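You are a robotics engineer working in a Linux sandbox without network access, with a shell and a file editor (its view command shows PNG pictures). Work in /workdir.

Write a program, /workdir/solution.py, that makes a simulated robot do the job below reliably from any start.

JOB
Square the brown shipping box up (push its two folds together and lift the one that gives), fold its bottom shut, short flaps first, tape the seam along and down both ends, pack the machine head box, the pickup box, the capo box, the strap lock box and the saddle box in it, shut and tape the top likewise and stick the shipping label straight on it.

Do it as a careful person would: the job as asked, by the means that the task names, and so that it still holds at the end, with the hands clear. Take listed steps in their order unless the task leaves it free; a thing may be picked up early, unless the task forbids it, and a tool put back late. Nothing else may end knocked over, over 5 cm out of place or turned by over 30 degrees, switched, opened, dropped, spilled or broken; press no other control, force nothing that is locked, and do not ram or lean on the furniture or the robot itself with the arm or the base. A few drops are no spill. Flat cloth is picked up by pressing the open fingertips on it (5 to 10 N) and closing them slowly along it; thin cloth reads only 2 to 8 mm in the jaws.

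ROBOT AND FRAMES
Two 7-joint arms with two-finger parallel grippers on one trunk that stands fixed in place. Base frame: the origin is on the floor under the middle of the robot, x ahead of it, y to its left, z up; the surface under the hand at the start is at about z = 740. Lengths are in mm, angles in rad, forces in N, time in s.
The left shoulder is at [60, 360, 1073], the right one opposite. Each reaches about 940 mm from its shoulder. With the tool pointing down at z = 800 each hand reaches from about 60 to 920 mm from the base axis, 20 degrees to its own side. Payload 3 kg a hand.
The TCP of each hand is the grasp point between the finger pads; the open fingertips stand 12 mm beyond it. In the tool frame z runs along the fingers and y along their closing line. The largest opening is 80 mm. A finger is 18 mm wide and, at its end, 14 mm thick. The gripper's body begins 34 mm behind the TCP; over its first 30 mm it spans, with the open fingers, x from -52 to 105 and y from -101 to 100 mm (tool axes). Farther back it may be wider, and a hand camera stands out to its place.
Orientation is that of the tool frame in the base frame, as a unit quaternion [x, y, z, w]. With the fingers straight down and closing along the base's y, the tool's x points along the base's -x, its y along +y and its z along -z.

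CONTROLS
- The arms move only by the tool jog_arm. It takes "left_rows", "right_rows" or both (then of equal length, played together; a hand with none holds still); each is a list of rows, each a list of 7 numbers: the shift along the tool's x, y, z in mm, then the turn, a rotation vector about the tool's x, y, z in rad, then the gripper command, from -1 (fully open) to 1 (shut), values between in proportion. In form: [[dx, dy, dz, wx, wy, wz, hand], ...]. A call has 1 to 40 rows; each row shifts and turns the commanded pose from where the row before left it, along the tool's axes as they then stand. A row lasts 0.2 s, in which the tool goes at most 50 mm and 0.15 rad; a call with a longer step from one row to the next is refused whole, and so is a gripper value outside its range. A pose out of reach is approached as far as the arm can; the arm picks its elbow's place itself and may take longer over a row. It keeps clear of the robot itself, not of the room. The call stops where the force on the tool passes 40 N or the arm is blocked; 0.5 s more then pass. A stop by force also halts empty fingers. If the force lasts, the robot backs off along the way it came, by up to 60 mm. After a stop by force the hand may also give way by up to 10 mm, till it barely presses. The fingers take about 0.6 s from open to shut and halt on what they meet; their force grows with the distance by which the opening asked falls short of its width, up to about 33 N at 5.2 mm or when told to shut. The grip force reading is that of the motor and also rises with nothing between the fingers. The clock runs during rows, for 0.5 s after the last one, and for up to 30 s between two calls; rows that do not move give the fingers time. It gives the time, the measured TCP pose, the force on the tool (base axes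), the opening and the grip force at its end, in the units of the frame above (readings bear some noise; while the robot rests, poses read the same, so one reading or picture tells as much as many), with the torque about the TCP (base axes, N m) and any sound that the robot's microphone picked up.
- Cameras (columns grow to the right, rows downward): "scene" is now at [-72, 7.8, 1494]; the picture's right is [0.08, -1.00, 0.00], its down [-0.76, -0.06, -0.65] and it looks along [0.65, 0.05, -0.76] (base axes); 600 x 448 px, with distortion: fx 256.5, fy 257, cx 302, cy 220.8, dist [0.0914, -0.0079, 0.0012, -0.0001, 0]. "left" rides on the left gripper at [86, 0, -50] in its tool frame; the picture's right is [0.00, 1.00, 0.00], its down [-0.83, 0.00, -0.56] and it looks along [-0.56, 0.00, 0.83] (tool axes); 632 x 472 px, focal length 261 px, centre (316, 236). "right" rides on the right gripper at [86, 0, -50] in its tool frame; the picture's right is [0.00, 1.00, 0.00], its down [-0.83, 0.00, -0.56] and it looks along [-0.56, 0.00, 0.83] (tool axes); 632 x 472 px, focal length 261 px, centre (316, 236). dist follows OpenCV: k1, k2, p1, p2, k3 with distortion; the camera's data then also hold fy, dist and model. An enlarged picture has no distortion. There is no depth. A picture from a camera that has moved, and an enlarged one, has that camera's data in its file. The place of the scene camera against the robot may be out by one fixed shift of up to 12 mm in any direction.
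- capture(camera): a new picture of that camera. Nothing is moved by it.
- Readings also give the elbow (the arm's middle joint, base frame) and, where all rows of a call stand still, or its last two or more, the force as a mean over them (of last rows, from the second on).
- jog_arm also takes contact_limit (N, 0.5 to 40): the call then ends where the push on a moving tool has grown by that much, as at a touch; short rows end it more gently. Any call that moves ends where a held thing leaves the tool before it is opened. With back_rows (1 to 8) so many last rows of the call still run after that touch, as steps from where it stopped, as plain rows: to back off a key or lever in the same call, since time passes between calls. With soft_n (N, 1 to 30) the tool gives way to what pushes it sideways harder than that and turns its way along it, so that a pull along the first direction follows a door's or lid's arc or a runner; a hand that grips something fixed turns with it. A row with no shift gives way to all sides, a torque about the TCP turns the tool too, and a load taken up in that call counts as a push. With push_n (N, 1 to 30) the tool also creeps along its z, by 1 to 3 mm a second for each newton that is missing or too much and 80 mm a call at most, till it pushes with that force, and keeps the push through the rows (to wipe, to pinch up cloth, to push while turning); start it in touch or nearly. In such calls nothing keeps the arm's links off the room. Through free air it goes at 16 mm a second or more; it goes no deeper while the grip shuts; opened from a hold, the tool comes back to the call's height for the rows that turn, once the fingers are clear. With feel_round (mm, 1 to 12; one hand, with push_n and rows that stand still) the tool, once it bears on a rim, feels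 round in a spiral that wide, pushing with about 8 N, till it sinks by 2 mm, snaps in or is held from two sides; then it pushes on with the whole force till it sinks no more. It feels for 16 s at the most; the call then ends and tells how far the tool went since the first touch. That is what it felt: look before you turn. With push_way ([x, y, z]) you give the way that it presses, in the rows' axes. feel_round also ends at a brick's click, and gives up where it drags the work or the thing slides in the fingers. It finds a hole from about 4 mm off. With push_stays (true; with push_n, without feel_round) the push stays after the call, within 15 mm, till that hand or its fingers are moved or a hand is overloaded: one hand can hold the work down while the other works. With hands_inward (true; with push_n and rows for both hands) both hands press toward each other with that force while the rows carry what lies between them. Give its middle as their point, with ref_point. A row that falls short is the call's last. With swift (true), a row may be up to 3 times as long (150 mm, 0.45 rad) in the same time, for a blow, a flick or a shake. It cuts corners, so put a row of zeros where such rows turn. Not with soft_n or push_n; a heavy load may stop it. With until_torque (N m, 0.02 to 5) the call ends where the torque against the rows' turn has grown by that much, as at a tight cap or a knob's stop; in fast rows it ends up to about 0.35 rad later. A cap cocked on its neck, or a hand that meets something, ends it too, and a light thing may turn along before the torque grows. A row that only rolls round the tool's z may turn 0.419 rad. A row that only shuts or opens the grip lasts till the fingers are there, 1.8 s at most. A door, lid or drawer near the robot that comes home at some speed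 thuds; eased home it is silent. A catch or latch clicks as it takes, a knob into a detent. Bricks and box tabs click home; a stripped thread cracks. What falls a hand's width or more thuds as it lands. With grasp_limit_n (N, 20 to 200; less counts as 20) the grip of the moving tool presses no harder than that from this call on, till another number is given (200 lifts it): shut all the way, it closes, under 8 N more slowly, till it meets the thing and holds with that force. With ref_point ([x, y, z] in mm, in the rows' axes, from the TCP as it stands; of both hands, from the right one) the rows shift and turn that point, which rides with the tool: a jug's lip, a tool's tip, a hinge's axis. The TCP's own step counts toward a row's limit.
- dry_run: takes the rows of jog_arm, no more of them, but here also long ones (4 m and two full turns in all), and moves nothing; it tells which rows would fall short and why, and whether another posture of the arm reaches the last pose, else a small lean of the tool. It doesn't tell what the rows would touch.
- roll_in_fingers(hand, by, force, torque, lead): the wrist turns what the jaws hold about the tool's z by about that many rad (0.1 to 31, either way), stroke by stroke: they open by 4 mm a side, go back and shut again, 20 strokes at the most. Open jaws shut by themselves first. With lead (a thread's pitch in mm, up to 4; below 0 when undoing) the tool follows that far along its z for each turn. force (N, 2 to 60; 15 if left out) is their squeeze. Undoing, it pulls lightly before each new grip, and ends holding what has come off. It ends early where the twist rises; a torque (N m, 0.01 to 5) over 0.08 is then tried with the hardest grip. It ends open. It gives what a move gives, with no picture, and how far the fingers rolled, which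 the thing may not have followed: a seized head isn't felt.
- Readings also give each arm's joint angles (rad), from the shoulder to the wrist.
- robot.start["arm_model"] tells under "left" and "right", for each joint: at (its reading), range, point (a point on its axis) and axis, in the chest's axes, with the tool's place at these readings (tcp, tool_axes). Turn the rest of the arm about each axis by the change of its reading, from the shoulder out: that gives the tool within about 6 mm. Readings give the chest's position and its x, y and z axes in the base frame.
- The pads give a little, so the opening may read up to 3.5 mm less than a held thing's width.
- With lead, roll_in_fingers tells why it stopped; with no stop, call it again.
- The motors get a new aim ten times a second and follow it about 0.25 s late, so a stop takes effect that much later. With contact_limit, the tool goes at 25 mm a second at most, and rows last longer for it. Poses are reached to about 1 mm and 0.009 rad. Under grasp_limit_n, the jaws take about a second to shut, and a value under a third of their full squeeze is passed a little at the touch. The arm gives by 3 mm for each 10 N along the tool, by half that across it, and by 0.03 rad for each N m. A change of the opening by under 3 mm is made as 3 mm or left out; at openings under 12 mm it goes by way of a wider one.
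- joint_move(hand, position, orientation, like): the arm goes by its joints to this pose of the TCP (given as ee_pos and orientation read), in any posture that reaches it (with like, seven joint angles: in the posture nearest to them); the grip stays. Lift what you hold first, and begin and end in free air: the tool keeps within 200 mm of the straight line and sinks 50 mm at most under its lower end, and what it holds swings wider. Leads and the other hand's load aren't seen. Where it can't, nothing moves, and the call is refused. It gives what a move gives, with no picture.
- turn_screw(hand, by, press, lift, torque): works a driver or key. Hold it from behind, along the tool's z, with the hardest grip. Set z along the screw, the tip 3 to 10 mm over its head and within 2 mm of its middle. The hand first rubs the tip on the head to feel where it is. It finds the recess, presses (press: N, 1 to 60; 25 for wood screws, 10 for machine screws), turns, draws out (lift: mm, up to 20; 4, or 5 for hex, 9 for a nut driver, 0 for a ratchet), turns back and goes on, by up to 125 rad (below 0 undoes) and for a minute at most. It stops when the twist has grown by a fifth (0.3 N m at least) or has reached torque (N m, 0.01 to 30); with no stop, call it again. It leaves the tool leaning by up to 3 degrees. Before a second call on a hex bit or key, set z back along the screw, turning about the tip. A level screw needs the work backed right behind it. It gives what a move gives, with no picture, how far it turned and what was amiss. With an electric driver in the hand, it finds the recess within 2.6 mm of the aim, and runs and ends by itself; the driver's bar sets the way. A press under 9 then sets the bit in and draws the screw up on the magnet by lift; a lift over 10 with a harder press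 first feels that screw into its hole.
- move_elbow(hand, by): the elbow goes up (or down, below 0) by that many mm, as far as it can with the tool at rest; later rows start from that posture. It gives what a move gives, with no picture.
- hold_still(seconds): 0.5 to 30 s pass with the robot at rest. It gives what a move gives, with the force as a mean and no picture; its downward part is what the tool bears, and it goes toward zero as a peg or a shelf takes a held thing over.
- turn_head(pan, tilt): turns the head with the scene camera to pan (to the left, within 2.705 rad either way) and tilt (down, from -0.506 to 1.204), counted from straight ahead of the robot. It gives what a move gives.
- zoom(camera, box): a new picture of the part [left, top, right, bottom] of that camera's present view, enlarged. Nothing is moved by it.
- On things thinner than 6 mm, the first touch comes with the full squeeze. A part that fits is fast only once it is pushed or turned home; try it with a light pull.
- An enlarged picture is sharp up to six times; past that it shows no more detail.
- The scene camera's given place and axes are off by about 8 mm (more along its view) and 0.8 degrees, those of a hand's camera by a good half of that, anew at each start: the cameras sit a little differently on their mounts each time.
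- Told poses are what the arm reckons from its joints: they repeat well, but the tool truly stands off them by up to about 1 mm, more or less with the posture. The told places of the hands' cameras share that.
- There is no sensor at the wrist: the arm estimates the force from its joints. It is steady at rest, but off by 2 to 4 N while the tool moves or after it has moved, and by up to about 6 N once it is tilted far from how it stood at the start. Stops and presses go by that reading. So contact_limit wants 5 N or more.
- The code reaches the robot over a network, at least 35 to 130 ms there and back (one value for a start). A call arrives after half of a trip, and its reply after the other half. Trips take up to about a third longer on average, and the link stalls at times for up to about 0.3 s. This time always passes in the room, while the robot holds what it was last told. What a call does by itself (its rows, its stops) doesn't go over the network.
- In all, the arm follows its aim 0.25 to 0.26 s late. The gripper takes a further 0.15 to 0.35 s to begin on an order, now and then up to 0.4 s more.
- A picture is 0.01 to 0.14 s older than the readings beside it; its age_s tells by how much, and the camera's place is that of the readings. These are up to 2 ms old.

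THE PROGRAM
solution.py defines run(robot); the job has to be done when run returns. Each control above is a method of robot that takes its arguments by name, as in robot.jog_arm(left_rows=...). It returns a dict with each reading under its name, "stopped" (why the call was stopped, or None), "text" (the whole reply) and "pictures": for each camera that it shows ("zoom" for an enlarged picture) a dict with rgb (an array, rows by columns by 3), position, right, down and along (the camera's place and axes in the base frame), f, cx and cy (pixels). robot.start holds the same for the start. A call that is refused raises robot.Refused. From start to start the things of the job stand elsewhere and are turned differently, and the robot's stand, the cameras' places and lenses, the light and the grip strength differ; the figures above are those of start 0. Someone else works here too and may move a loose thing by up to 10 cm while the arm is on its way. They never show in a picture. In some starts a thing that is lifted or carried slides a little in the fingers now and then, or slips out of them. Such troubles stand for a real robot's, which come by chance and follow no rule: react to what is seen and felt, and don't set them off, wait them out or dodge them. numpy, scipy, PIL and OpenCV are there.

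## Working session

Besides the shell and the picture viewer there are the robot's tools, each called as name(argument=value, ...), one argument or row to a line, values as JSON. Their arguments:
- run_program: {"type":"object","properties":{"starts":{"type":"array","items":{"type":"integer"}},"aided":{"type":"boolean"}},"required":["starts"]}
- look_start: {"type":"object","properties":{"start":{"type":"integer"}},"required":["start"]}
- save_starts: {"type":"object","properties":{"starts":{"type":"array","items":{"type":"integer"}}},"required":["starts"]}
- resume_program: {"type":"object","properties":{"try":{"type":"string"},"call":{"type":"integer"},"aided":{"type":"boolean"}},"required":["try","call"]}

Start 0 reads:
clock: 0.0
left_ee_pos: [392.9, 355.3, 1061.9]
left_orientation: [0.0, 1.0, 0.0, 0.0]
left_contact_force: [0.0, 0.0, 0.0]
left_torque: [0.0, 0.0, 0.0]
left_grip_width: 80.0
left_finger_force: 0.2
left_joint angles: [0.03, -0.681, -0.014, 2.724, -0.01, 1.096, 0.024]
left_elbow: [-75.1, 365.1, 1370.9]
right_ee_pos: [481.5, -59.7, 1042.0]
right_orientation: [0.0, 1.0, 0.0, -0.001]
right_contact_force: [0.0, 0.0, 0.0]
right_torque: [0.0, 0.0, 0.0]
right_grip_width: 80.0
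right_finger_force: 0.0
right_joint angles: [0.527, -0.058, 0.091, 2.215, 0.007, 0.986, 0.614]
right_elbow: [110.9, -321.0, 1392.9]
chest position: [-0.1, -0.2, 1072.8]
chest axes: [[1.0, 0.0, 0.0], [0.0, 1.0, 0.0], [0.0, 0.0, 1.0]]
head pan, tilt: [0.084, 0.86]
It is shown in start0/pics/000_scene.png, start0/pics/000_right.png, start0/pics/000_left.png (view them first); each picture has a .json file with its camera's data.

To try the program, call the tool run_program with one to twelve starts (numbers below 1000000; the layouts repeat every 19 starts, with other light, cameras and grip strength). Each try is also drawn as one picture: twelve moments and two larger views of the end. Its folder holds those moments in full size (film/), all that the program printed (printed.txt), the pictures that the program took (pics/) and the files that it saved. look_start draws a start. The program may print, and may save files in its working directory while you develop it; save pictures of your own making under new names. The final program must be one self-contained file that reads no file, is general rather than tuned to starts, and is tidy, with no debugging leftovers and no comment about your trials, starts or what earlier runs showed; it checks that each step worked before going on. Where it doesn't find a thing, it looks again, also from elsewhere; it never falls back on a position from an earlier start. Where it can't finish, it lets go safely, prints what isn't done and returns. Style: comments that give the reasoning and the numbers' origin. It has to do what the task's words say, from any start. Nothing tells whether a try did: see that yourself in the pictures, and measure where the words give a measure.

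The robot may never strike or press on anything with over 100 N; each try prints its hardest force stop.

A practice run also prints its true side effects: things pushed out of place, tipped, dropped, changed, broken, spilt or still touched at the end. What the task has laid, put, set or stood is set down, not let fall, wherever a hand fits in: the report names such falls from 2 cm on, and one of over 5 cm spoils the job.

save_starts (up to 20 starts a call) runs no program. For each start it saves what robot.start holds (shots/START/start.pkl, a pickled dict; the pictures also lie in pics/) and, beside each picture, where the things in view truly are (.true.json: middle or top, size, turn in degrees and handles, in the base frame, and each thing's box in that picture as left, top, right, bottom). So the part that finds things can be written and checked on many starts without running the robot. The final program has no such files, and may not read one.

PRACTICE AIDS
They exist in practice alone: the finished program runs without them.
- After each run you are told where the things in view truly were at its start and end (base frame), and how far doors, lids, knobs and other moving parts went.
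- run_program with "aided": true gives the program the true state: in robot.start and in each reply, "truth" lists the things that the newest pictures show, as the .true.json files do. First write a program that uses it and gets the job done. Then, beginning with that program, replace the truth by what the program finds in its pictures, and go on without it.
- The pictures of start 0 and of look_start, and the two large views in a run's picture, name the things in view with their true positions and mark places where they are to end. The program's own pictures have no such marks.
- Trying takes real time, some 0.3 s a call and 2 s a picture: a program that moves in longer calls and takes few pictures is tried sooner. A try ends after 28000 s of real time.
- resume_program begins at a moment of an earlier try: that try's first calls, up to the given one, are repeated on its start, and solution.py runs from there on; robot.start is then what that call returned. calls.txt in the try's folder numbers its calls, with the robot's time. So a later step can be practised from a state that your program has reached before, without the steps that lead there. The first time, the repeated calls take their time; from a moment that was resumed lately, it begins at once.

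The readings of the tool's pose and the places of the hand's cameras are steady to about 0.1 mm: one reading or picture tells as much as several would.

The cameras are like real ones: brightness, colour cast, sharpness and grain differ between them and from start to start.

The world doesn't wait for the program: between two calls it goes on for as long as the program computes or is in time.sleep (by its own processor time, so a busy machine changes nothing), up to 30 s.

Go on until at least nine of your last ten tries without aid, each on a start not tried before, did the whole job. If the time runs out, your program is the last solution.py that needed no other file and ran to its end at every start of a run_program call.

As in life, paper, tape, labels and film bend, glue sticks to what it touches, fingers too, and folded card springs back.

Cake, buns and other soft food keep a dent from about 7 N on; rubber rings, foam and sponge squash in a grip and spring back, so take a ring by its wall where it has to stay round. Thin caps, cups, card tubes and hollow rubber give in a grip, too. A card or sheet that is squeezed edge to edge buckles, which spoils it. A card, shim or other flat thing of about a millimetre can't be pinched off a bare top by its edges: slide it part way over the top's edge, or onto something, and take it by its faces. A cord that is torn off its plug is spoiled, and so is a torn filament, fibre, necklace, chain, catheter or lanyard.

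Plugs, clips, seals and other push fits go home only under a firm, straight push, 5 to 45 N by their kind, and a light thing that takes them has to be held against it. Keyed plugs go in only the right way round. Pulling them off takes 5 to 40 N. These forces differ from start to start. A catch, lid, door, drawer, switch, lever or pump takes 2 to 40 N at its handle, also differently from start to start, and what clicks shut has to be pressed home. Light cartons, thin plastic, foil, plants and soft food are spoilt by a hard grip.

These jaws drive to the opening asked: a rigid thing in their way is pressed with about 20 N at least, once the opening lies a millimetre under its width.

```bash
cd /workdir && ls -laR . | head -50 && cat start0/pics/*.json
```

```text
.:
total 16
drwxr-xr-x  4 agent agent 4096 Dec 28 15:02 .
drwxr-xr-x 22 root  root  4096 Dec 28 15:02 ..
drwxr-xr-x  2 agent agent 4096 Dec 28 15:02 pics
drwxr-xr-x  3 agent agent 4096 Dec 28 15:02 start0

./pics:
total 8
drwxr-xr-x 2 agent agent 4096 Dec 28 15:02 .
drwxr-xr-x 4 agent agent 4096 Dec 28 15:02 ..

./start0:
total 12
drwxr-xr-x 3 agent agent 4096 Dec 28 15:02 .
drwxr-xr-x 4 agent agent 4096 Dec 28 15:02 ..
drwxr-xr-x 2 agent agent 4096 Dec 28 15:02 pics

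./start0/pics:
total 1116
drwxr-xr-x 2 agent agent   4096 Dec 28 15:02 .
drwxr-xr-x 3 agent agent   4096 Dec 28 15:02 ..
-rw-r--r-- 1 agent agent    194 Jan  1  1970 000_left.json
-rw-r--r-- 1 agent agent 357714 Jan  1  1970 000_left.png
-rw-r--r-- 1 agent agent    194 Jan  1  1970 000_right.json
-rw-r--r-- 1 agent agent 424269 Jan  1  1970 000_right.png
-rw-r--r-- 1 agent agent    273 Jan  1  1970 000_scene.json
-rw-r--r-- 1 agent agent 332842 Jan  1  1970 000_scene.png
{"position": [306.7, 356.0, 1112.7], "right": [-0.0011, 1.0, -0.0004], "down": [0.8261, 0.0011, 0.5635], "along": [0.5635, 0.0004, -0.8261], "f": 260.9, "cx": 316.0, "cy": 236.0, "age_s": 0.131}{"position": [394.7, -59.7, 1092.5], "right": [0.0003, 1.0, -0.0009], "down": [0.8273, 0.0003, 0.5618], "along": [0.5618, -0.0008, -0.8274], "f": 260.9, "cx": 316.0, "cy": 236.0, "age_s": 0.134}{"position": [-72.0, 7.8, 1494.0], "right": [0.0843, -0.9964, 0.0], "down": [-0.7559, -0.0639, -0.6516], "along": [0.6492, 0.0549, -0.7586], "f": 256.5, "cx": 302.0, "cy": 220.8, "fy": 257.0, "dist": [0.0914, -0.0079, 0.0012, -0.0001, 0], "model": "radial", "age_s": 0.112}
```

View /workdir/start0/pics/000_scene.png

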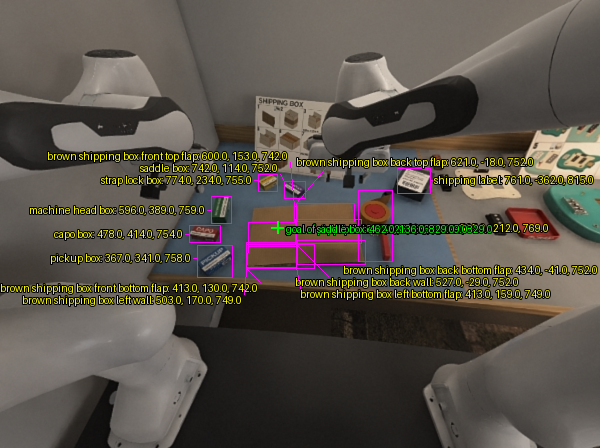

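View /workdir/start0/pics/000_right.png

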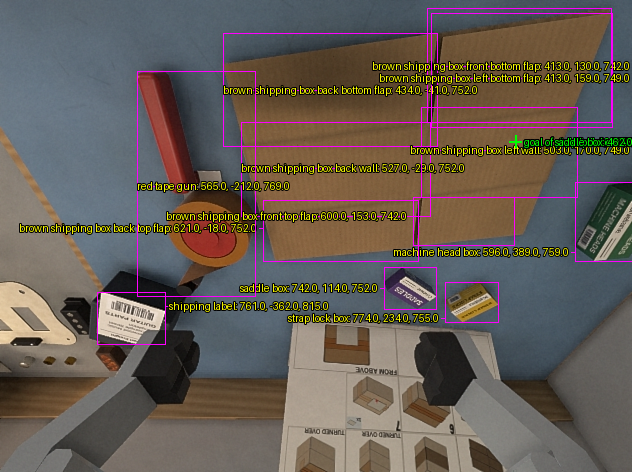

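View /workdir/start0/pics/000_left.png

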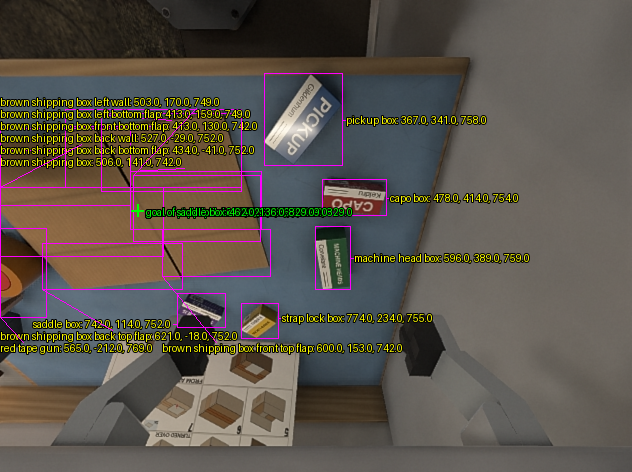

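save_starts(
  starts=[0,1,2,3,4,5,6,7,8,9,10,11,12,13,14,15,16,17,18],
)

```text
shots/0: start.pkl, pics/000_scene.true.json, pics/000_right.true.json, pics/000_left.true.json
shots/1: start.pkl, pics/000_scene.true.json, pics/000_right.true.json, pics/000_left.true.json
shots/2: start.pkl, pics/000_scene.true.json, pics/000_right.true.json, pics/000_left.true.json
shots/3: start.pkl, pics/000_scene.true.json, pics/000_right.true.json, pics/000_left.true.json
shots/4: start.pkl, pics/000_scene.true.json, pics/000_right.true.json, pics/000_left.true.json
shots/5: start.pkl, pics/000_scene.true.json, pics/000_right.true.json, pics/000_left.true.json
shots/6: start.pkl, pics/000_scene.true.json, pics/000_right.true.json, pics/000_left.true.json
shots/7: start.pkl, pics/000_scene.true.json, pics/000_right.true.json, pics/000_left.true.json
shots/8: start.pkl, pics/000_scene.true.json, pics/000_right.true.json, pics/000_left.true.json
shots/9: start.pkl, pics/000_scene.true.json, pics/000_right.true.json, pics/000_left.true.json
shots/10: start.pkl, pics/000_scene.true.json, pics/000_right.true.json, pics/000_left.true.json
shots/11: start.pkl, pics/000_scene.true.json, pics/000_right.true.json, pics/000_left.true.json
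shots/12: start.pkl, pics/000_scene.true.json, pics/000_right.true.json, pics/000_left.true.json
shots/13: start.pkl, pics/000_scene.true.json, pics/000_right.true.json, pics/000_left.true.json
shots/14: start.pkl, pics/000_scene.true.json, pics/000_right.true.json, pics/000_left.true.json
shots/15: start.pkl, pics/000_scene.true.json, pics/000_right.true.json, pics/000_left.true.json
shots/16: start.pkl, pics/000_scene.true.json, pics/000_right.true.json, pics/000_left.true.json
shots/17: start.pkl, pics/000_scene.true.json, pics/000_right.true.json, pics/000_left.true.json
shots/18: start.pkl, pics/000_scene.true.json, pics/000_right.true.json, pics/000_left.true.json
```

```bash
cd /workdir && nproc && free -g && python3 -V && pip list 2>/dev/null | head -60
```

```text
2
               total        used        free      shared  buff/cache   available
Mem:               3           0           3           0           0           3
Swap:              0           0           0
Python 3.13.15
```

```bash
cd /workdir && ls -la shots/0 shots/0/pics && cat shots/0/pics/000_scene.true.json && python3 -c "
import pickle
d=pickle.load(open('shots/0/start.pkl','rb'))
for k,v in d.items():
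    if k=='pictures':
        for c,p in v.items(): print(c,{a:(b if a!='rgb' else b.shape) for a,b in p.items()})
    else: print(k,v)
"; python3 -c "
import numpy, scipy, PIL, cv2; print(numpy.__version__, scipy.__version__, PIL.__version__, cv2.__version__)
try:
    import matplotlib; print(matplotlib.__version__)
except Exception as e: print(e)"
```

```text
shots/0:
total 2556
drwxr-xr-x  3 agent agent    4096 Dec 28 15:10 .
drwxr-xr-x 21 agent agent    4096 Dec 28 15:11 ..
drwxr-xr-x  2 agent agent    4096 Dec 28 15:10 pics
-rw-r--r--  1 agent agent 2601078 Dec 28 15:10 start.pkl

shots/0/pics:
total 1100
drwxr-xr-x 2 agent agent   4096 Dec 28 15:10 .
drwxr-xr-x 3 agent agent   4096 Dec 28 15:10 ..
-rw-r--r-- 1 agent agent    194 Jan  1  1970 000_left.json
-rw-r--r-- 1 agent agent 347657 Jan  1  1970 000_left.png
-rw-r--r-- 1 agent agent   3267 Jan  1  1970 000_left.true.json
-rw-r--r-- 1 agent agent    194 Jan  1  1970 000_right.json
-rw-r--r-- 1 agent agent 423245 Jan  1  1970 000_right.png
-rw-r--r-- 1 agent agent   3213 Jan  1  1970 000_right.true.json
-rw-r--r-- 1 agent agent    273 Jan  1  1970 000_scene.json
-rw-r--r-- 1 agent agent 317098 Jan  1  1970 000_scene.png
-rw-r--r-- 1 agent agent   3277 Jan  1  1970 000_scene.true.json
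{"time_s": 0.0, "things": [{"name": "brown shipping box", "centre": [506.0, 141.0, 742.0], "size": [230.0, 101.0, 4.0], "yaw": -83.0, "tilt": 0, "foot_top_z": [740.0, 743.0]}, {"name": "machine head box", "centre": [596.0, 389.0, 759.0], "size": [110.0, 50.0, 38.0], "yaw": 7.0, "tilt": 0, "foot_top_z": [740.0, 778.0], "box": [211, 196, 231, 223]}, {"name": "brown shipping box inside", "top": [462.0, 136.0, 829.0], "size": [218.0, 160.0], "yaw": -83.0}, {"name": "pickup box", "centre": [367.0, 341.0, 758.0], "size": [96.0, 48.0, 36.0], "yaw": -40.0, "tilt": 0, "foot_top_z": [740.0, 776.0], "box": [197, 245, 232, 277]}, {"name": "capo box", "centre": [478.0, 414.0, 754.0], "size": [90.0, 40.0, 28.0], "yaw": -96.0, "tilt": 0, "foot_top_z": [740.0, 768.0], "box": [189, 225, 220, 242]}, {"name": "strap lock box", "centre": [774.0, 234.0, 755.0], "size": [70.0, 42.0, 30.0], "yaw": -43.0, "tilt": 0, "foot_top_z": [740.0, 770.0], "box": [258, 174, 277, 191]}, {"name": "saddle box", "centre": [742.0, 114.0, 752.0], "size": [80.0, 44.0, 25.0], "yaw": -127.0, "tilt": 0, "foot_top_z": [740.0, 765.0], "box": [284, 181, 305, 198]}, {"name": "shipping label", "centre": [761.0, -362.0, 815.0], "size": [92.0, 114.0, 0.0], "yaw": -118.0, "tilt": 0, "foot_top_z": [814.0, 816.0], "box": [397, 168, 430, 193]}, {"name": "brown shipping box back bottom flap", "centre": [434.0, -41.0, 752.0], "handles": [[403.0, -82.0, 752.0]], "moves": "turns", "axis": [0.12, -0.99, 0.0], "pivot": [477.0, -36.0, 752.0], "now": 0.0, "shut_open": [90.0, 0.0], "box": [297, 240, 365, 264]}, {"name": "brown shipping box back wall", "centre": [527.0, -29.0, 752.0], "moves": "turns", "axis": [-0.99, -0.12, 0.0], "pivot": [542.0, -144.0, 750.0], "now": 178.0, "shut_open": [90.0, 0.0], "box": [295, 219, 361, 243]}, {"name":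 "brown shipping box back top flap", "centre": [621.0, -18.0, 752.0], "handles": [[656.0, -13.0, 752.0]], "moves": "turns", "axis": [-0.12, 0.99, 0.0], "pivot": [578.0, -23.0, 752.0], "now": 0.0, "shut_open": [90.0, 0.0], "box": [296, 203, 354, 221]}, {"name": "red tape gun", "centre": [565.0, -212.0, 769.0], "size": [307.0, 125.0, 58.0], "yaw": -1.0, "tilt": 0, "foot_top_z": [740.0, 798.0], "handles": [[472.0, -228.0, 769.0]], "box": [358, 190, 392, 261]}, {"name": "brown shipping box front bottom flap", "centre": [413.0, 130.0, 742.0], "handles": [[373.0, 162.0, 742.0]], "moves": "turns", "axis": [-0.12, 0.99, 0.0], "pivot": [456.0, 135.0, 742.0], "now": 0.0, "shut_open": [90.0, 0.0], "box": [246, 244, 314, 268]}, {"name": "brown shipping box left bottom flap", "centre": [413.0, 159.0, 749.0], "handles": [[381.0, 127.0, 750.0]], "moves": "turns", "axis": [0.12, -0.99, 0.03], "pivot": [456.0, 164.0, 749.0], "now": 0.0, "shut_open": [90.0, 0.0], "box": [246, 242, 296, 267]}, {"name": "brown shipping box left wall", "centre": [503.0, 170.0, 749.0], "moves": "turns", "axis": [-0.99, -0.12, 0.0], "pivot": [513.0, 85.0, 750.0], "now": 2.0, "shut_open": [90.0, 0.0], "box": [248, 222, 296, 246]}, {"name": "brown shipping box front top flap", "centre": [600.0, 153.0, 742.0], "handles": [[635.0, 157.0, 742.0]], "moves": "turns", "axis": [0.12, -0.99, 0.0], "pivot": [557.0, 147.0, 742.0], "now": 0.0, "shut_open": [90.0, 0.0], "box": [294, 206, 297, 221]}]}stopped None
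text clock: 0.0
left_ee_pos: [392.9, 355.3, 1061.9]
left_orientation: [0.0, 1.0, 0.0, 0.0]
left_contact_force: [0.0, 0.0, 0.0]
left_torque: [0.0, 0.0, 0.0]
left_grip_width: 80.0
left_finger_force: 0.2
left_joint angles: [0.03, -0.681, -0.014, 2.724, -0.01, 1.096, 0.024]
left_elbow: [-75.1, 365.1, 1370.9]
right_ee_pos: [481.5, -59.7, 1042.0]
right_orientation: [0.0, 1.0, 0.0, -0.001]
right_contact_force: [0.0, 0.0, 0.0]
right_torque: [0.0, 0.0, 0.0]
right_grip_width: 80.0
right_finger_force: 0.0
right_joint angles: [0.527, -0.058, 0.091, 2.215, 0.007, 0.986, 0.614]
right_elbow: [110.9, -321.0, 1392.9]
chest position: [-0.1, -0.2, 1072.8]
chest axes: [[1.0, 0.0, 0.0], [0.0, 1.0, 0.0], [0.0, 0.0, 1.0]]
head pan, tilt: [0.084, 0.86]
clock 0.0
left_ee_pos [392.9, 355.3, 1061.9]
left_orientation [0.0, 1.0, 0.0, 0.0]
left_contact_force [0.0, 0.0, 0.0]
left_torque [0.0, 0.0, 0.0]
left_grip_width 80.0
left_finger_force 0.2
left_joint angles [0.03, -0.681, -0.014, 2.724, -0.01, 1.096, 0.024]
left_elbow [-75.1, 365.1, 1370.9]
right_ee_pos [481.5, -59.7, 1042.0]
right_orientation [0.0, 1.0, 0.0, -0.001]
right_contact_force [0.0, 0.0, 0.0]
right_torque [0.0, 0.0, 0.0]
right_grip_width 80.0
right_finger_force 0.0
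right_joint angles [0.527, -0.058, 0.091, 2.215, 0.007, 0.986, 0.614]
right_elbow [110.9, -321.0, 1392.9]
chest position [-0.1, -0.2, 1072.8]
chest axes [[1.0, 0.0, 0.0], [0.0, 1.0, 0.0], [0.0, 0.0, 1.0]]
head pan, tilt [0.084, 0.86]
scene {'position': array([ -72. ,    7.8, 1494. ]), 'right': array([ 0.0843, -0.9964,  0.    ]), 'down': array([-0.7559, -0.0639, -0.6516]), 'along': array([ 0.6492,  0.0549, -0.7586]), 'f': 256.5, 'cx': 302.0, 'cy': 220.8, 'fy': 257.0, 'dist': array([ 0.0914, -0.0079,  0.0012, -0.0001,  0.    ]), 'model': 'radial', 'age_s': 0.112, 'rgb': (448, 600, 3)}
right {'position': array([ 394.7,  -59.7, 1092.5]), 'right': array([ 3.e-04,  1.e+00, -9.e-04]), 'down': array([8.273e-01, 3.000e-04, 5.618e-01]), 'along': array([ 5.618e-01, -8.000e-04, -8.274e-01]), 'f': 260.9, 'cx': 316.0, 'cy': 236.0, 'age_s': 0.134, 'rgb': (472, 632, 3)}
left {'position': array([ 306.7,  356. , 1112.7]), 'right': array([-1.1e-03,  1.0e+00, -4.0e-04]), 'down': array([0.8261, 0.0011, 0.5635]), 'along': array([ 5.635e-01,  4.000e-04, -8.261e-01]), 'f': 260.9, 'cx': 316.0, 'cy': 236.0, 'age_s': 0.131, 'rgb': (472, 632, 3)}
arm_model {'left': {'at': [0.02967, -0.6805, -0.01484, 2.72516, -0.01065, 1.09607, 0.02374], 'range': [[-2.86234, 2.86234], [-1.72788, 1.72788], [-2.86234, 2.86234], [0.10472, 3.03687], [-2.86234, 2.86234], [-0.57596, 3.12414], [-3.64774, 2.07694]], 'point': [[60.0, 360.0, 0.0], [60.0, 360.0, 0.0], [-138.7, 365.9, 245.6], [-74.6, 365.2, 297.5], [304.6, 357.4, 195.7], [304.6, 357.4, 195.7], [392.7, 355.4, 88.7]], 'axis': [[0.0, 0.0, -1.0], [0.0296, 0.9996, 0.0], [0.6289, -0.0186, -0.7772], [0.0181, 0.9998, -0.0093], [-0.8895, 0.0204, 0.4564], [0.0229, 0.9997, 0.0001], [-0.0007, -0.0001, 1.0]], 'slides': [False, False, False, False, False, False, False], 'tcp':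 [392.8, 355.4, -11.3], 'tool_axes': [[-1.0, -0.0008, -0.0007], [-0.0008, 1.0, 0.0001], [0.0007, 0.0001, -1.0]]}, 'right': {'at': [0.52761, -0.0576, 0.09006, 2.215, 0.00716, 0.98541, 0.61436], 'range': [[-2.86234, 2.86234], [-1.72788, 1.72788], [-2.86234, 2.86234], [0.10472, 3.03687], [-2.86234, 2.86234], [-0.57596, 3.12414], [-3.64774, 2.07694]], 'point': [[60.0, -360.0, 0.0], [60.0, -360.0, 0.0], [44.3, -369.1, 315.5], [111.4, -321.4, 320.2], [409.8, -110.4, 176.2], [409.8, -110.4, 176.2], [481.6, -59.8, 69.1]], 'axis': [[0.0, 0.0, 1.0], [-0.5034, 0.864, 0.0], [-0.0497, -0.0289, 0.9983], [-0.579, 0.8153, -0.0052], [0.6805, 0.4798, -0.5538], [-0.5758, 0.8176, 0.0007], [-0.0016, -0.0003, -1.0]], 'slides': [False, False, False, False, False, False, False], 'tcp': [481.4, -59.8, -30.9], 'tool_axes': [[-1.0, 0.0007, 0.0016], [0.0007, 1.0, -0.0003], [-0.0016, -0.0003, -1.0]]}}
2.3.5 1.16.1 12.3.0 4.12.0
No module named 'matplotlib'
```

```bash
cd /workdir && python3 -c "
import json
for s in range(19):
    d=json.load(open(f'shots/{s}/pics/000_scene.true.json'))
    print('---',s)
    for t in d['things']:
        if 'size' in t: print('  ',t['name'],t.get('centre',t.get('top')),t['size'],t['yaw'],t.get('handles',''))
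"
python3 -c "
from PIL import Image
ims=[Image.open(f'/workdir/shots/{s}/pics/000_scene.png') for s in range(19)]
for k in range(2):
    W=Image.new('RGB',(1800,448*3))
    for i,im in enumerate(ims[k*9:k*9+9]): W.paste(im,((i%3)*600,(i//3)*448))
    W.save(f'/tmp/m{k}.png')
"
```

```text
--- 0
   brown shipping box [506.0, 141.0, 742.0] [230.0, 101.0, 4.0] -83.0 
   machine head box [596.0, 389.0, 759.0] [110.0, 50.0, 38.0] 7.0 
   brown shipping box inside [462.0, 136.0, 829.0] [218.0, 160.0] -83.0 
   pickup box [367.0, 341.0, 758.0] [96.0, 48.0, 36.0] -40.0 
   capo box [478.0, 414.0, 754.0] [90.0, 40.0, 28.0] -96.0 
   strap lock box [774.0, 234.0, 755.0] [70.0, 42.0, 30.0] -43.0 
   saddle box [742.0, 114.0, 752.0] [80.0, 44.0, 25.0] -127.0 
   shipping label [761.0, -362.0, 815.0] [92.0, 114.0, 0.0] -118.0 
   red tape gun [565.0, -212.0, 769.0] [307.0, 125.0, 58.0] -1.0 [[472.0, -228.0, 769.0]]
--- 1
   brown shipping box [463.0, 150.0, 742.0] [230.0, 101.0, 4.0] -107.0 
   machine head box [660.0, 321.0, 759.0] [110.0, 50.0, 38.0] 85.0 
   brown shipping box inside [421.0, 163.0, 829.0] [218.0, 160.0] -107.0 
   pickup box [325.0, 374.0, 758.0] [96.0, 48.0, 36.0] -93.0 
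   capo box [446.0, 464.0, 754.0] [90.0, 40.0, 28.0] 168.0 
   strap lock box [560.0, 340.0, 755.0] [70.0, 42.0, 30.0] 90.0 
   saddle box [460.0, 362.0, 752.0] [80.0, 44.0, 25.0] 95.0 
   shipping label [696.0, -353.0, 815.0] [92.0, 114.0, 0.0] -79.0 
   shipping box leaflet [865.0, 185.0, 873.0] [420.0, 193.0, 265.0] -107.0 
--- 2
   brown shipping box [459.0, 257.0, 742.0] [230.0, 101.0, 4.0] -100.0 
   machine head box [453.0, 470.0, 759.0] [110.0, 50.0, 38.0] -93.0 
   brown shipping box inside [415.0, 265.0, 829.0] [218.0, 160.0] -100.0 
   pickup box [362.0, 564.0, 758.0] [96.0, 48.0, 36.0] 108.0 
   capo box [572.0, 526.0, 754.0] [90.0, 40.0, 28.0] 76.0 
   strap lock box [672.0, 427.0, 755.0] [70.0, 42.0, 30.0] -145.0 
   saddle box [748.0, 289.0, 752.0] [80.0, 44.0, 25.0] -82.0 
   shipping label [744.0, -273.0, 815.0] [92.0, 114.0, 0.0] -112.0 
   red tape gun [512.0, -154.0, 769.0] [307.0, 125.0, 58.0] -5.0 [[417.0, -163.0, 769.0]]
--- 3
   brown shipping box [535.0, 171.0, 742.0] [230.0, 101.0, 4.0] -90.0 
   machine head box [510.0, 380.0, 759.0] [110.0, 50.0, 38.0] -86.0 
   brown shipping box inside [490.0, 171.0, 829.0] [218.0, 160.0] -90.0 
   pickup box [407.0, 358.0, 758.0] [96.0, 48.0, 36.0] 89.0 
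   capo box [626.0, 448.0, 754.0] [90.0, 40.0, 28.0] -21.0 
   strap lock box [722.0, 413.0, 755.0] [70.0, 42.0, 30.0] -74.0 
   saddle box [731.0, 27.0, 752.0] [80.0, 44.0, 25.0] -78.0 
   shipping label [680.0, -380.0, 815.0] [92.0, 114.0, 0.0] -90.0 
   red tape gun [548.0, -216.0, 769.0] [307.0, 125.0, 58.0] 2.0 [[456.0, -237.0, 769.0]]
--- 4
   brown shipping box [535.0, 171.0, 742.0] [230.0, 101.0, 4.0] -90.0 
   machine head box [512.0, 434.0, 759.0] [110.0, 50.0, 38.0] 79.0 
   brown shipping box inside [490.0, 171.0, 829.0] [218.0, 160.0] -90.0 
   pickup box [399.0, 355.0, 758.0] [96.0, 48.0, 36.0] 1.0 
   capo box [590.0, 375.0, 754.0] [90.0, 40.0, 28.0] -92.0 
   strap lock box [669.0, 386.0, 755.0] [70.0, 42.0, 30.0] -107.0 
   saddle box [809.0, 172.0, 752.0] [80.0, 44.0, 25.0] -24.0 
   shipping label [680.0, -380.0, 815.0] [92.0, 114.0, 0.0] -90.0 
   red tape gun [548.0, -216.0, 769.0] [307.0, 125.0, 58.0] 2.0 [[456.0, -237.0, 769.0]]
--- 5
   brown shipping box [545.0, 153.0, 742.0] [230.0, 101.0, 4.0] -111.0 
   machine head box [466.0, 446.0, 759.0] [110.0, 50.0, 38.0] 77.0 
   brown shipping box inside [503.0, 169.0, 829.0] [218.0, 160.0] -111.0 
   pickup box [367.0, 376.0, 758.0] [96.0, 48.0, 36.0] -101.0 
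   capo box [723.0, 410.0, 754.0] [90.0, 40.0, 28.0] -135.0 
   strap lock box [613.0, 436.0, 755.0] [70.0, 42.0, 30.0] -180.0 
   saddle box [783.0, 246.0, 752.0] [80.0, 44.0, 25.0] 165.0 
   shipping label [750.0, -375.0, 815.0] [92.0, 114.0, 0.0] -52.0 
   red tape gun [602.0, -175.0, 769.0] [307.0, 125.0, 58.0] -2.0 [[508.0, -190.0, 769.0]]
--- 6
   brown shipping box [535.0, 171.0, 742.0] [230.0, 101.0, 4.0] -90.0 
   machine head box [726.0, 376.0, 759.0] [110.0, 50.0, 38.0] -90.0 
   brown shipping box inside [490.0, 171.0, 829.0] [218.0, 160.0] -90.0 
   pickup box [411.0, 440.0, 758.0] [96.0, 48.0, 36.0] -83.0 
   capo box [594.0, 447.0, 754.0] [90.0, 40.0, 28.0] -87.0 
   strap lock box [798.0, 248.0, 755.0] [70.0, 42.0, 30.0] -62.0 
   saddle box [821.0, 36.0, 752.0] [80.0, 44.0, 25.0] -68.0 
   shipping label [680.0, -380.0, 815.0] [92.0, 114.0, 0.0] -90.0 
   red tape gun [548.0, -216.0, 769.0] [307.0, 125.0, 58.0] 2.0 [[456.0, -237.0, 769.0]]
--- 7
   brown shipping box [535.0, 171.0, 742.0] [230.0, 101.0, 4.0] -90.0 
   machine head box [717.0, 415.0, 759.0] [110.0, 50.0, 38.0] 73.0 
   brown shipping box inside [490.0, 171.0, 829.0] [218.0, 160.0] -90.0 
   pickup box [402.0, 385.0, 758.0] [96.0, 48.0, 36.0] 135.0 
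   capo box [596.0, 448.0, 754.0] [90.0, 40.0, 28.0] -57.0 
   strap lock box [803.0, 151.0, 755.0] [70.0, 42.0, 30.0] 128.0 
   saddle box [788.0, -21.0, 752.0] [80.0, 44.0, 25.0] -13.0 
   shipping label [680.0, -380.0, 815.0] [92.0, 114.0, 0.0] -90.0 
   red tape gun [549.0, -216.0, 769.0] [307.0, 125.0, 58.0] 2.0 [[456.0, -237.0, 769.0]]
--- 8
   brown shipping box [435.0, 171.0, 742.0] [230.0, 101.0, 4.0] -90.0 
   machine head box [410.0, 380.0, 759.0] [110.0, 50.0, 38.0] -86.0 
   brown shipping box inside [390.0, 171.0, 829.0] [218.0, 160.0] -90.0 
   pickup box [304.0, 435.0, 758.0] [96.0, 48.0, 36.0] 163.0 
   capo box [490.0, 375.0, 754.0] [90.0, 40.0, 28.0] -92.0 
   strap lock box [706.0, 172.0, 755.0] [70.0, 42.0, 30.0] -102.0 
   saddle box [669.0, 288.0, 752.0] [80.0, 44.0, 25.0] 158.0 
   shipping label [580.0, -380.0, 815.0] [92.0, 114.0, 0.0] -90.0 
   red tape gun [448.0, -216.0, 769.0] [307.0, 125.0, 58.0] 2.0 [[356.0, -237.0, 769.0]]
--- 9
   brown shipping box [412.0, 186.0, 742.0] [230.0, 101.0, 4.0] -80.0 
   machine head box [425.0, 393.0, 759.0] [110.0, 50.0, 38.0] 63.0 
   brown shipping box inside [368.0, 178.0, 829.0] [218.0, 160.0] -80.0 
   pickup box [297.0, 440.0, 758.0] [96.0, 48.0, 36.0] -85.0 
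   capo box [703.0, 165.0, 754.0] [90.0, 40.0, 28.0] 151.0 
   strap lock box [638.0, 311.0, 755.0] [70.0, 42.0, 30.0] -166.0 
   saddle box [647.0, 50.0, 752.0] [80.0, 44.0, 25.0] -29.0 
   shipping label [691.0, -357.0, 815.0] [92.0, 114.0, 0.0] -65.0 
   red tape gun [441.0, -238.0, 769.0] [307.0, 125.0, 58.0] 17.0 [[357.0, -282.0, 769.0]]
--- 10
   brown shipping box [535.0, 171.0, 742.0] [230.0, 101.0, 4.0] -90.0 
   machine head box [733.0, 194.0, 759.0] [110.0, 50.0, 38.0] -51.0 
   brown shipping box inside [490.0, 171.0, 829.0] [218.0, 160.0] -90.0 
   pickup box [531.0, 372.0, 758.0] [96.0, 48.0, 36.0] -179.0 
   capo box [585.0, 459.0, 754.0] [90.0, 40.0, 28.0] 119.0 
   strap lock box [734.0, 356.0, 755.0] [70.0, 42.0, 30.0] -129.0 
   saddle box [720.0, 15.0, 752.0] [80.0, 44.0, 25.0] 67.0 
   shipping label [680.0, -380.0, 815.0] [92.0, 114.0, 0.0] -90.0 
   red tape gun [549.0, -216.0, 769.0] [307.0, 125.0, 58.0] 2.0 [[456.0, -237.0, 769.0]]
--- 11
   brown shipping box [418.0, 205.0, 742.0] [230.0, 101.0, 4.0] -65.0 
   machine head box [504.0, 436.0, 759.0] [110.0, 50.0, 38.0] -84.0 
   brown shipping box inside [378.0, 186.0, 829.0] [218.0, 160.0] -65.0 
   pickup box [370.0, 399.0, 758.0] [96.0, 48.0, 36.0] 35.0 
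   capo box [705.0, 399.0, 754.0] [90.0, 40.0, 28.0] 84.0 
   strap lock box [655.0, 276.0, 755.0] [70.0, 42.0, 30.0] -50.0 
   saddle box [691.0, -63.0, 752.0] [80.0, 44.0, 25.0] 75.0 
   shipping label [489.0, -379.0, 815.0] [92.0, 114.0, 0.0] -111.0 
   red tape gun [516.0, -208.0, 769.0] [307.0, 125.0, 58.0] 5.0 [[425.0, -233.0, 769.0]]
--- 12
   brown shipping box [372.0, 176.0, 742.0] [230.0, 101.0, 4.0] -91.0 
   machine head box [415.0, 397.0, 759.0] [110.0, 50.0, 38.0] -90.0 
   brown shipping box inside [327.0, 177.0, 829.0] [218.0, 160.0] -91.0 
   pickup box [320.0, 425.0, 758.0] [96.0, 48.0, 36.0] 25.0 
   capo box [485.0, 365.0, 754.0] [90.0, 40.0, 28.0] 77.0 
   strap lock box [664.0, 444.0, 755.0] [70.0, 42.0, 30.0] 172.0 
   saddle box [632.0, 67.0, 752.0] [80.0, 44.0, 25.0] 167.0 
   shipping label [584.0, -415.0, 815.0] [92.0, 114.0, 0.0] -74.0 
   shipping box leaflet [875.0, 124.0, 873.0] [420.0, 193.0, 265.0] -75.0 
   red tape gun [428.0, -192.0, 769.0] [307.0, 125.0, 58.0] -3.0 [[334.0, -204.0, 769.0]]
--- 13
   brown shipping box [497.0, 162.0, 742.0] [230.0, 101.0, 4.0] -94.0 
   machine head box [616.0, 475.0, 759.0] [110.0, 50.0, 38.0] 23.0 
   brown shipping box inside [453.0, 166.0, 829.0] [218.0, 160.0] -94.0 
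   pickup box [463.0, 466.0, 758.0] [96.0, 48.0, 36.0] -49.0 
   capo box [633.0, 337.0, 754.0] [90.0, 40.0, 28.0] 42.0 
   strap lock box [793.0, 187.0, 755.0] [70.0, 42.0, 30.0] -173.0 
   saddle box [739.0, 86.0, 752.0] [80.0, 44.0, 25.0] 167.0 
   shipping label [584.0, -392.0, 815.0] [92.0, 114.0, 0.0] -126.0 
   red tape gun [565.0, -198.0, 769.0] [307.0, 125.0, 58.0] 4.0 [[473.0, -222.0, 769.0]]
--- 14
   brown shipping box [535.0, 171.0, 742.0] [230.0, 101.0, 4.0] -90.0 
   machine head box [510.0, 380.0, 759.0] [110.0, 50.0, 38.0] -86.0 
   brown shipping box inside [490.0, 171.0, 829.0] [218.0, 160.0] -90.0 
   pickup box [425.0, 375.0, 758.0] [96.0, 48.0, 36.0] -89.0 
   capo box [780.0, 333.0, 754.0] [90.0, 40.0, 28.0] -160.0 
   strap lock box [599.0, 457.0, 755.0] [70.0, 42.0, 30.0] -52.0 
   saddle box [812.0, 98.0, 752.0] [80.0, 44.0, 25.0] 102.0 
   shipping label [680.0, -380.0, 815.0] [92.0, 114.0, 0.0] -90.0 
   red tape gun [549.0, -216.0, 769.0] [307.0, 125.0, 58.0] 2.0 [[456.0, -237.0, 769.0]]
--- 15
   brown shipping box [466.0, 166.0, 742.0] [230.0, 101.0, 4.0] -93.0 
   machine head box [476.0, 439.0, 759.0] [110.0, 50.0, 38.0] -77.0 
   brown shipping box inside [421.0, 168.0, 829.0] [218.0, 160.0] -93.0 
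   pickup box [371.0, 366.0, 758.0] [96.0, 48.0, 36.0] -82.0 
   capo box [642.0, 395.0, 754.0] [90.0, 40.0, 28.0] 56.0 
   strap lock box [677.0, 274.0, 755.0] [70.0, 42.0, 30.0] -104.0 
   saddle box [728.0, 151.0, 752.0] [80.0, 44.0, 25.0] -87.0 
   shipping label [764.0, -322.0, 815.0] [92.0, 114.0, 0.0] -73.0 
   red tape gun [531.0, -197.0, 769.0] [307.0, 125.0, 58.0] 11.0 [[443.0, -232.0, 769.0]]
--- 16
   brown shipping box [597.0, 217.0, 742.0] [230.0, 101.0, 4.0] -63.0 
   machine head box [630.0, 425.0, 759.0] [110.0, 50.0, 38.0] -127.0 
   brown shipping box inside [557.0, 197.0, 829.0] [218.0, 160.0] -63.0 
   pickup box [520.0, 476.0, 758.0] [96.0, 48.0, 36.0] 89.0 
   capo box [788.0, 535.0, 754.0] [90.0, 40.0, 28.0] 16.0 
   strap lock box [733.0, 437.0, 755.0] [70.0, 42.0, 30.0] 74.0 
   saddle box [832.0, 309.0, 752.0] [80.0, 44.0, 25.0] 115.0 
   shipping label [894.0, -311.0, 815.0] [92.0, 114.0, 0.0] -117.0 
--- 17
   brown shipping box [435.0, 171.0, 742.0] [230.0, 101.0, 4.0] -90.0 
   machine head box [517.0, 427.0, 759.0] [110.0, 50.0, 38.0] 6.0 
   brown shipping box inside [390.0, 171.0, 829.0] [218.0, 160.0] -90.0 
   pickup box [394.0, 384.0, 758.0] [96.0, 48.0, 36.0] 89.0 
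   capo box [661.0, 376.0, 754.0] [90.0, 40.0, 28.0] -173.0 
   strap lock box [610.0, 221.0, 755.0] [70.0, 42.0, 30.0] 105.0 
   saddle box [696.0, 219.0, 752.0] [80.0, 44.0, 25.0] -55.0 
   shipping label [580.0, -380.0, 815.0] [92.0, 114.0, 0.0] -90.0 
   red tape gun [449.0, -216.0, 769.0] [307.0, 125.0, 58.0] 2.0 [[356.0, -237.0, 769.0]]
--- 18
   brown shipping box [600.0, 176.0, 742.0] [230.0, 101.0, 4.0] -78.0 
   machine head box [630.0, 375.0, 759.0] [110.0, 50.0, 38.0] -90.0 
   brown shipping box inside [557.0, 166.0, 829.0] [218.0, 160.0] -78.0 
   pickup box [488.0, 454.0, 758.0] [96.0, 48.0, 36.0] -96.0 
   capo box [729.0, 457.0, 754.0] [90.0, 40.0, 28.0] 81.0 
   strap lock box [829.0, 322.0, 755.0] [70.0, 42.0, 30.0] 126.0 
   saddle box [867.0, 140.0, 752.0] [80.0, 44.0, 25.0] 34.0 
   shipping label [901.0, -388.0, 815.0] [92.0, 114.0, 0.0] -92.0 
   red tape gun [672.0, -199.0, 769.0] [307.0, 125.0, 58.0] 17.0 [[588.0, -244.0, 769.0]]
```

View /tmp/m0.png

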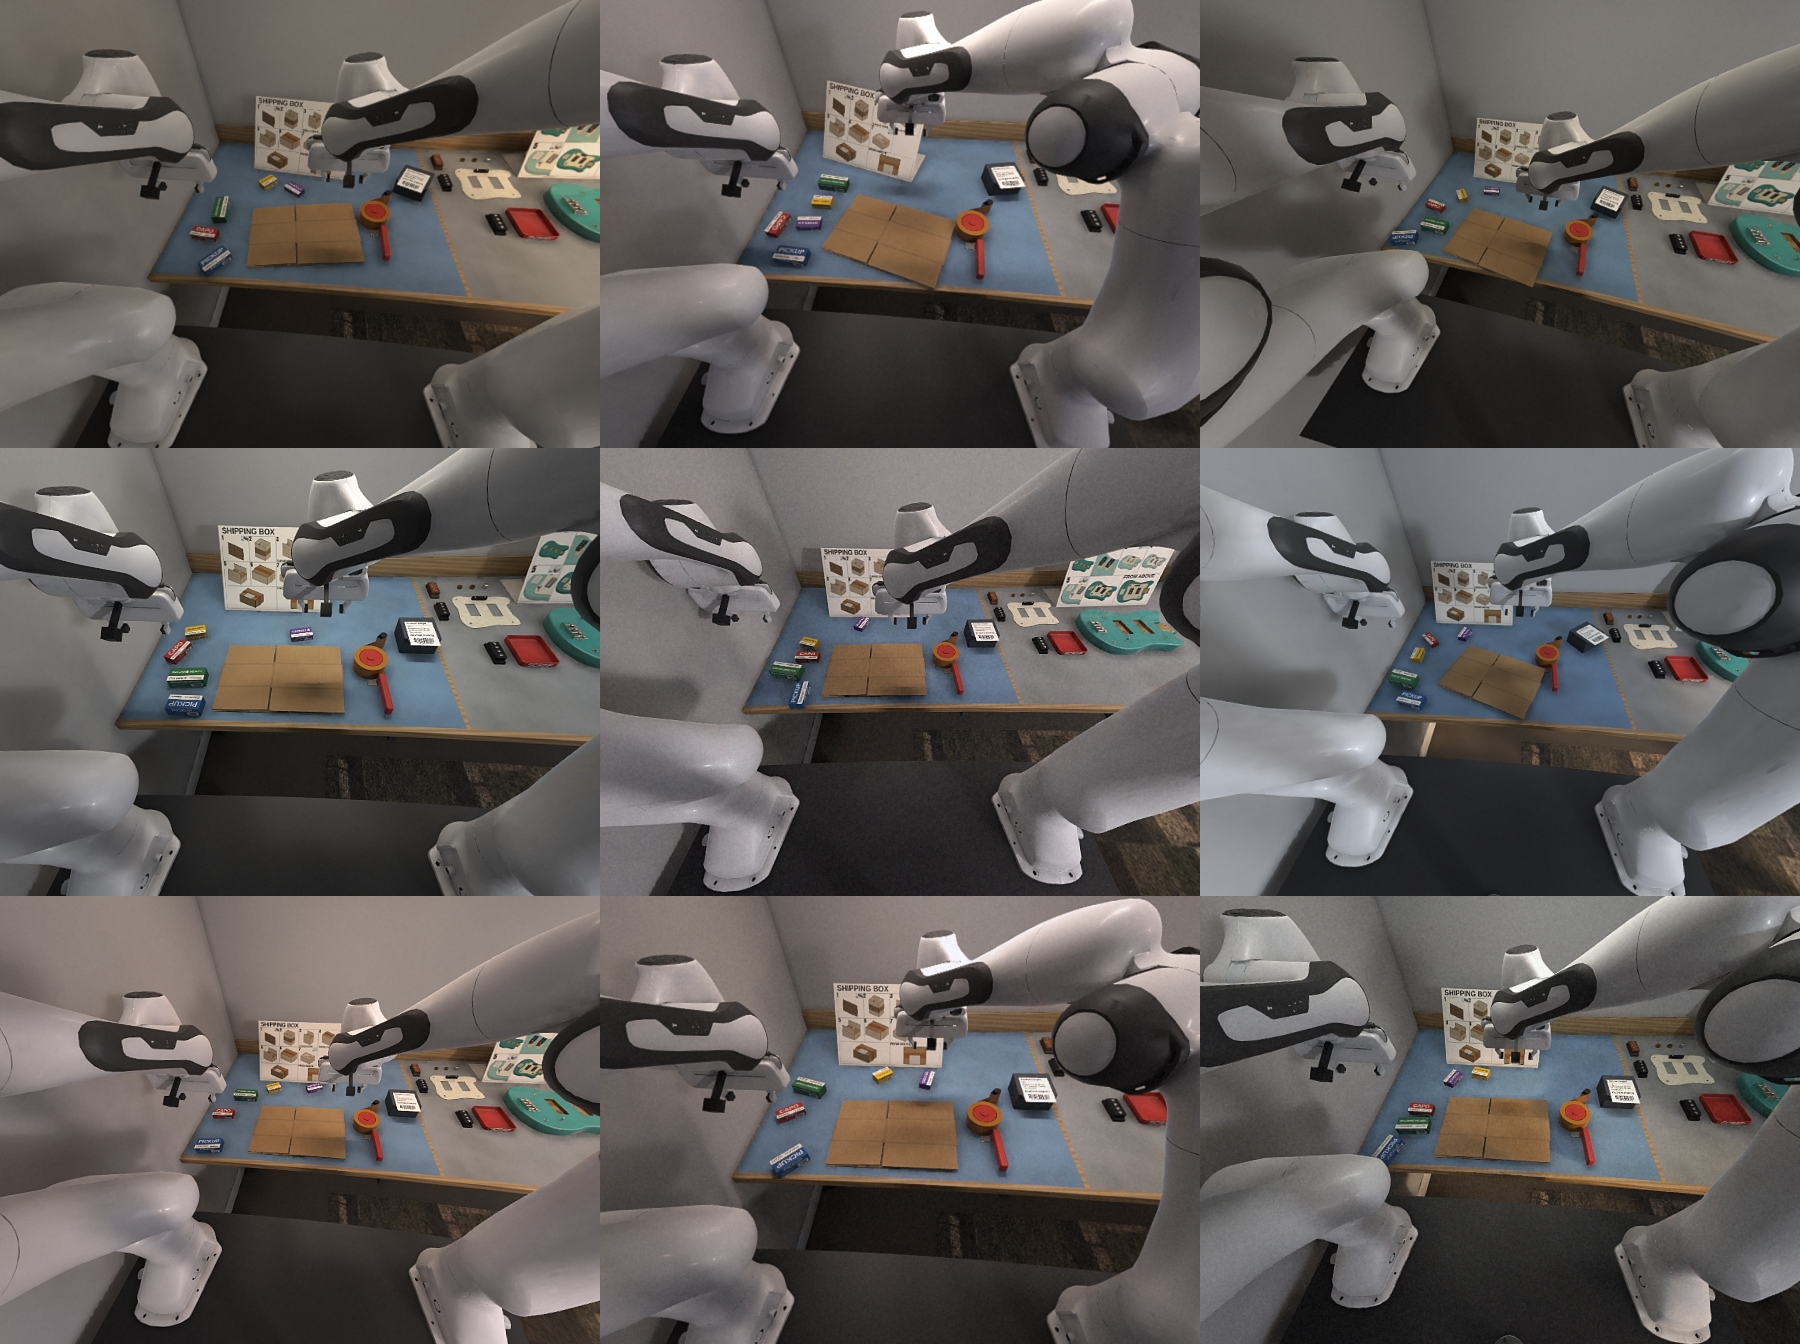

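```bash
mkdir -p /workdir/dev && cd /workdir && cat > dev/base.py <<'EOF'
import math, json
import numpy as np
import cv2
from scipy.spatial.transform import Rotation as Rot
from PIL import Image
np.set_printoptions(precision=1, suppress=True, linewidth=160)
Z = np.array([0., 0., 1.])
def unit(v):
    v = np.asarray(v, float); return v / np.linalg.norm(v)
def rot(axis, deg):
    return Rot.from_rotvec(unit(axis) * math.radians(deg)).as_matrix()
def frame(z, x):
    z = unit(z); x = np.asarray(x, float); x = unit(x - z * (x @ z))
    return np.column_stack([x, np.cross(z, x), z])
DOWN = frame([0, 0, -1], [-1, 0, 0])
def grip_cmd(w):
    return float(np.clip(1 - w / 40., -1, 1))
class Rig:
    def __init__(s, robot):
        s.robot = robot; s.r = robot.start
        s.grip = {h: (80. if s.r[h + '_grip_width'] > 78 else (0. if s.r[h+'_finger_force'] > 8 or s.r[h + '_grip_width'] < 1 else s.r[h + '_grip_width'])) for h in ('left', 'right')}
    def pose(s, h):
        return np.array(s.r[h + '_ee_pos'], float), Rot.from_quat(s.r[h + '_orientation']).as_matrix()
    def force(s, h):
        return np.array(s.r[h + '_contact_force'], float)
    def rows(s, paths, step=45., turn=0.14):
        """paths: {hand: [(p,R[,w]),...]} equal length"""
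        out = {h: [] for h in paths}; cur = {h: s.pose(h) for h in paths}; g = dict(s.grip)
        for k in range(len(next(iter(paths.values())))):
            n = 1; seg = {}
            for h in paths:
                wp = paths[h][k]; p0, R0 = cur[h]
                p = p0 if wp[0] is None else np.asarray(wp[0], float); R = R0 if wp[1] is None else wp[1]
                if len(wp) > 2 and wp[2] is not None: g[h] = wp[2]
                rv = Rot.from_matrix(R0.T @ R).as_rotvec()
                n = max(n, math.ceil(np.linalg.norm(p - p0) / step - 1e-6), math.ceil(np.linalg.norm(rv) / turn - 1e-6))
                seg[h] = (p, R, rv)
            for h in paths:
                p0, R0 = cur[h]; p, R, rv = seg[h]
                for i in range(n):
                    Ri = R0 @ Rot.from_rotvec(rv * i / n).as_matrix()
                    out[h].append([*map(float, Ri.T @ (p - p0) / n), *map(float, rv / n), grip_cmd(g[h])])
                cur[h] = (p, R)
        return out, g
    def go(s, left=None, right=None, step=45., turn=0.14, tag='', quiet=False, **kw):
        paths = {h: ([p] if isinstance(p, tuple) else p) for h, p in (('left', left), ('right', right)) if p is not None}
        rows, g = s.rows(paths, step, turn); s.grip = g
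        n = len(next(iter(rows.values())))
        for i in range(0, n, 40):
            s.r = s.robot.jog_arm(**{h + '_rows': r[i:i + 40] for h, r in rows.items()}, **kw)
            if s.r['stopped']: break
        if not quiet or s.r['stopped']: s.show(tag, paths)
        return s.r['stopped']
    def show(s, tag='', hands=('left', 'right')):
        print('%6.1f %-14s' % (s.r['clock'], tag), ' | '.join('%s %s F%s w%.1f/%.0f' % (h[0], s.pose(h)[0], s.force(h), s.r[h + '_grip_width'], s.r[h + '_finger_force']) for h in hands), 'STOP ' + str(s.r['stopped']) if s.r['stopped'] else '', s.r.get('sound', ''))
    def jm(s, h, p, R, like=None):
        kw = {} if like is None else {'like': list(map(float, like))}
        s.r = s.robot.joint_move(hand=h, position=list(map(float, p)), orientation=list(map(float, Rot.from_matrix(R).as_quat())), **kw)
        s.show('jm', [h])
    def cap(s, cam):
        r = s.robot.capture(camera=cam); s.last = r
        return r['pictures'][cam]
    def zoom(s, cam, box):
        r = s.robot.zoom(camera=cam, box=[int(b) for b in box]); s.last = r
        return r['pictures']['zoom']
def project(pic, P):
    d = np.atleast_2d(np.asarray(P, float)) - pic['position']
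    z = d @ pic['along']; x = d @ pic['right'] / z; y = d @ pic['down'] / z
    if pic.get('dist') is not None:
        k1, k2, p1, p2, k3 = pic['dist']; r2 = x * x + y * y; k = 1 + r2 * (k1 + r2 * (k2 + r2 * k3))
        x, y = x * k + 2 * p1 * x * y + p2 * (r2 + 2 * x * x), y * k + p1 * (r2 + 2 * y * y) + 2 * p2 * x * y
    return np.column_stack([pic['cx'] + pic['f'] * x, pic['cy'] + pic.get('fy', pic['f']) * y])
def zoom_at(g, cam, pic, P, half):
    u, v = project(pic, P)[0]; H, W = pic['rgb'].shape[:2]
    u = np.clip(u, half, W - half); v = np.clip(v, half * .75, H - half * .75)
    return g.zoom(cam, [u - half, v - half * .75, u + half, v + half * .75])
CAM_P = np.array([86., 0, -50]); CAM_A = unit([-0.56, 0, 0.83])
def look_pose(eye, target, up=Z):
    """tool pose that puts the hand camera at eye looking at target; tool x towards 'up'"""
    a = unit(np.asarray(target, float) - eye)
    Rw = frame(a, up); Rt = frame(CAM_A, [1, 0, 0]); R = Rw @ Rt.T
    return np.asarray(eye, float) - R @ CAM_P, R
EOF
cat > dev/e1.py <<'EOF'
def run(robot):
    g = Rig(robot)
    print([k for k in robot.start]); print(json.dumps(robot.start.get('truth'))[:200])
    g.go(right=([450, -300, 1100], DOWN), tag='aside')
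    print(g.r['text']); print(list(g.r), list(g.r['pictures']))
    sc = g.cap('scene'); print(g.last['text'], list(g.last))
    zoom_at(g, 'scene', sc, [900, 120, 870], 55)
    zoom_at(g, 'scene', sc, [600, -212, 770], 55)
    zoom_at(g, 'scene', sc, [761, -362, 800], 50)
    g.go(right=look_pose([600, 100, 1050], [930, 130, 870], [-1,0,0]), tag='leaf')
    p = g.cap('right'); zoom_at(g, 'right', p, [930, 130, 870], 170)
    g.go(right=look_pose([560, -212, 1050], [620, -212, 770], [-1,0,0]), tag='gun')
    p = g.cap('right'); zoom_at(g, 'right', p, [640, -212, 770], 130); zoom_at(g, 'right', p, [500, -212, 770], 130)
    g.go(right=look_pose([620, -300, 980], [761, -362, 800], [-1,0,0]), tag='label')
    p = g.cap('right'); zoom_at(g, 'right', p, [761, -362, 800], 130)
    for t in g.last['truth']: print(t)
EOF
cat dev/base.py dev/e1.py > solution.py
```

```text
(no output)
```

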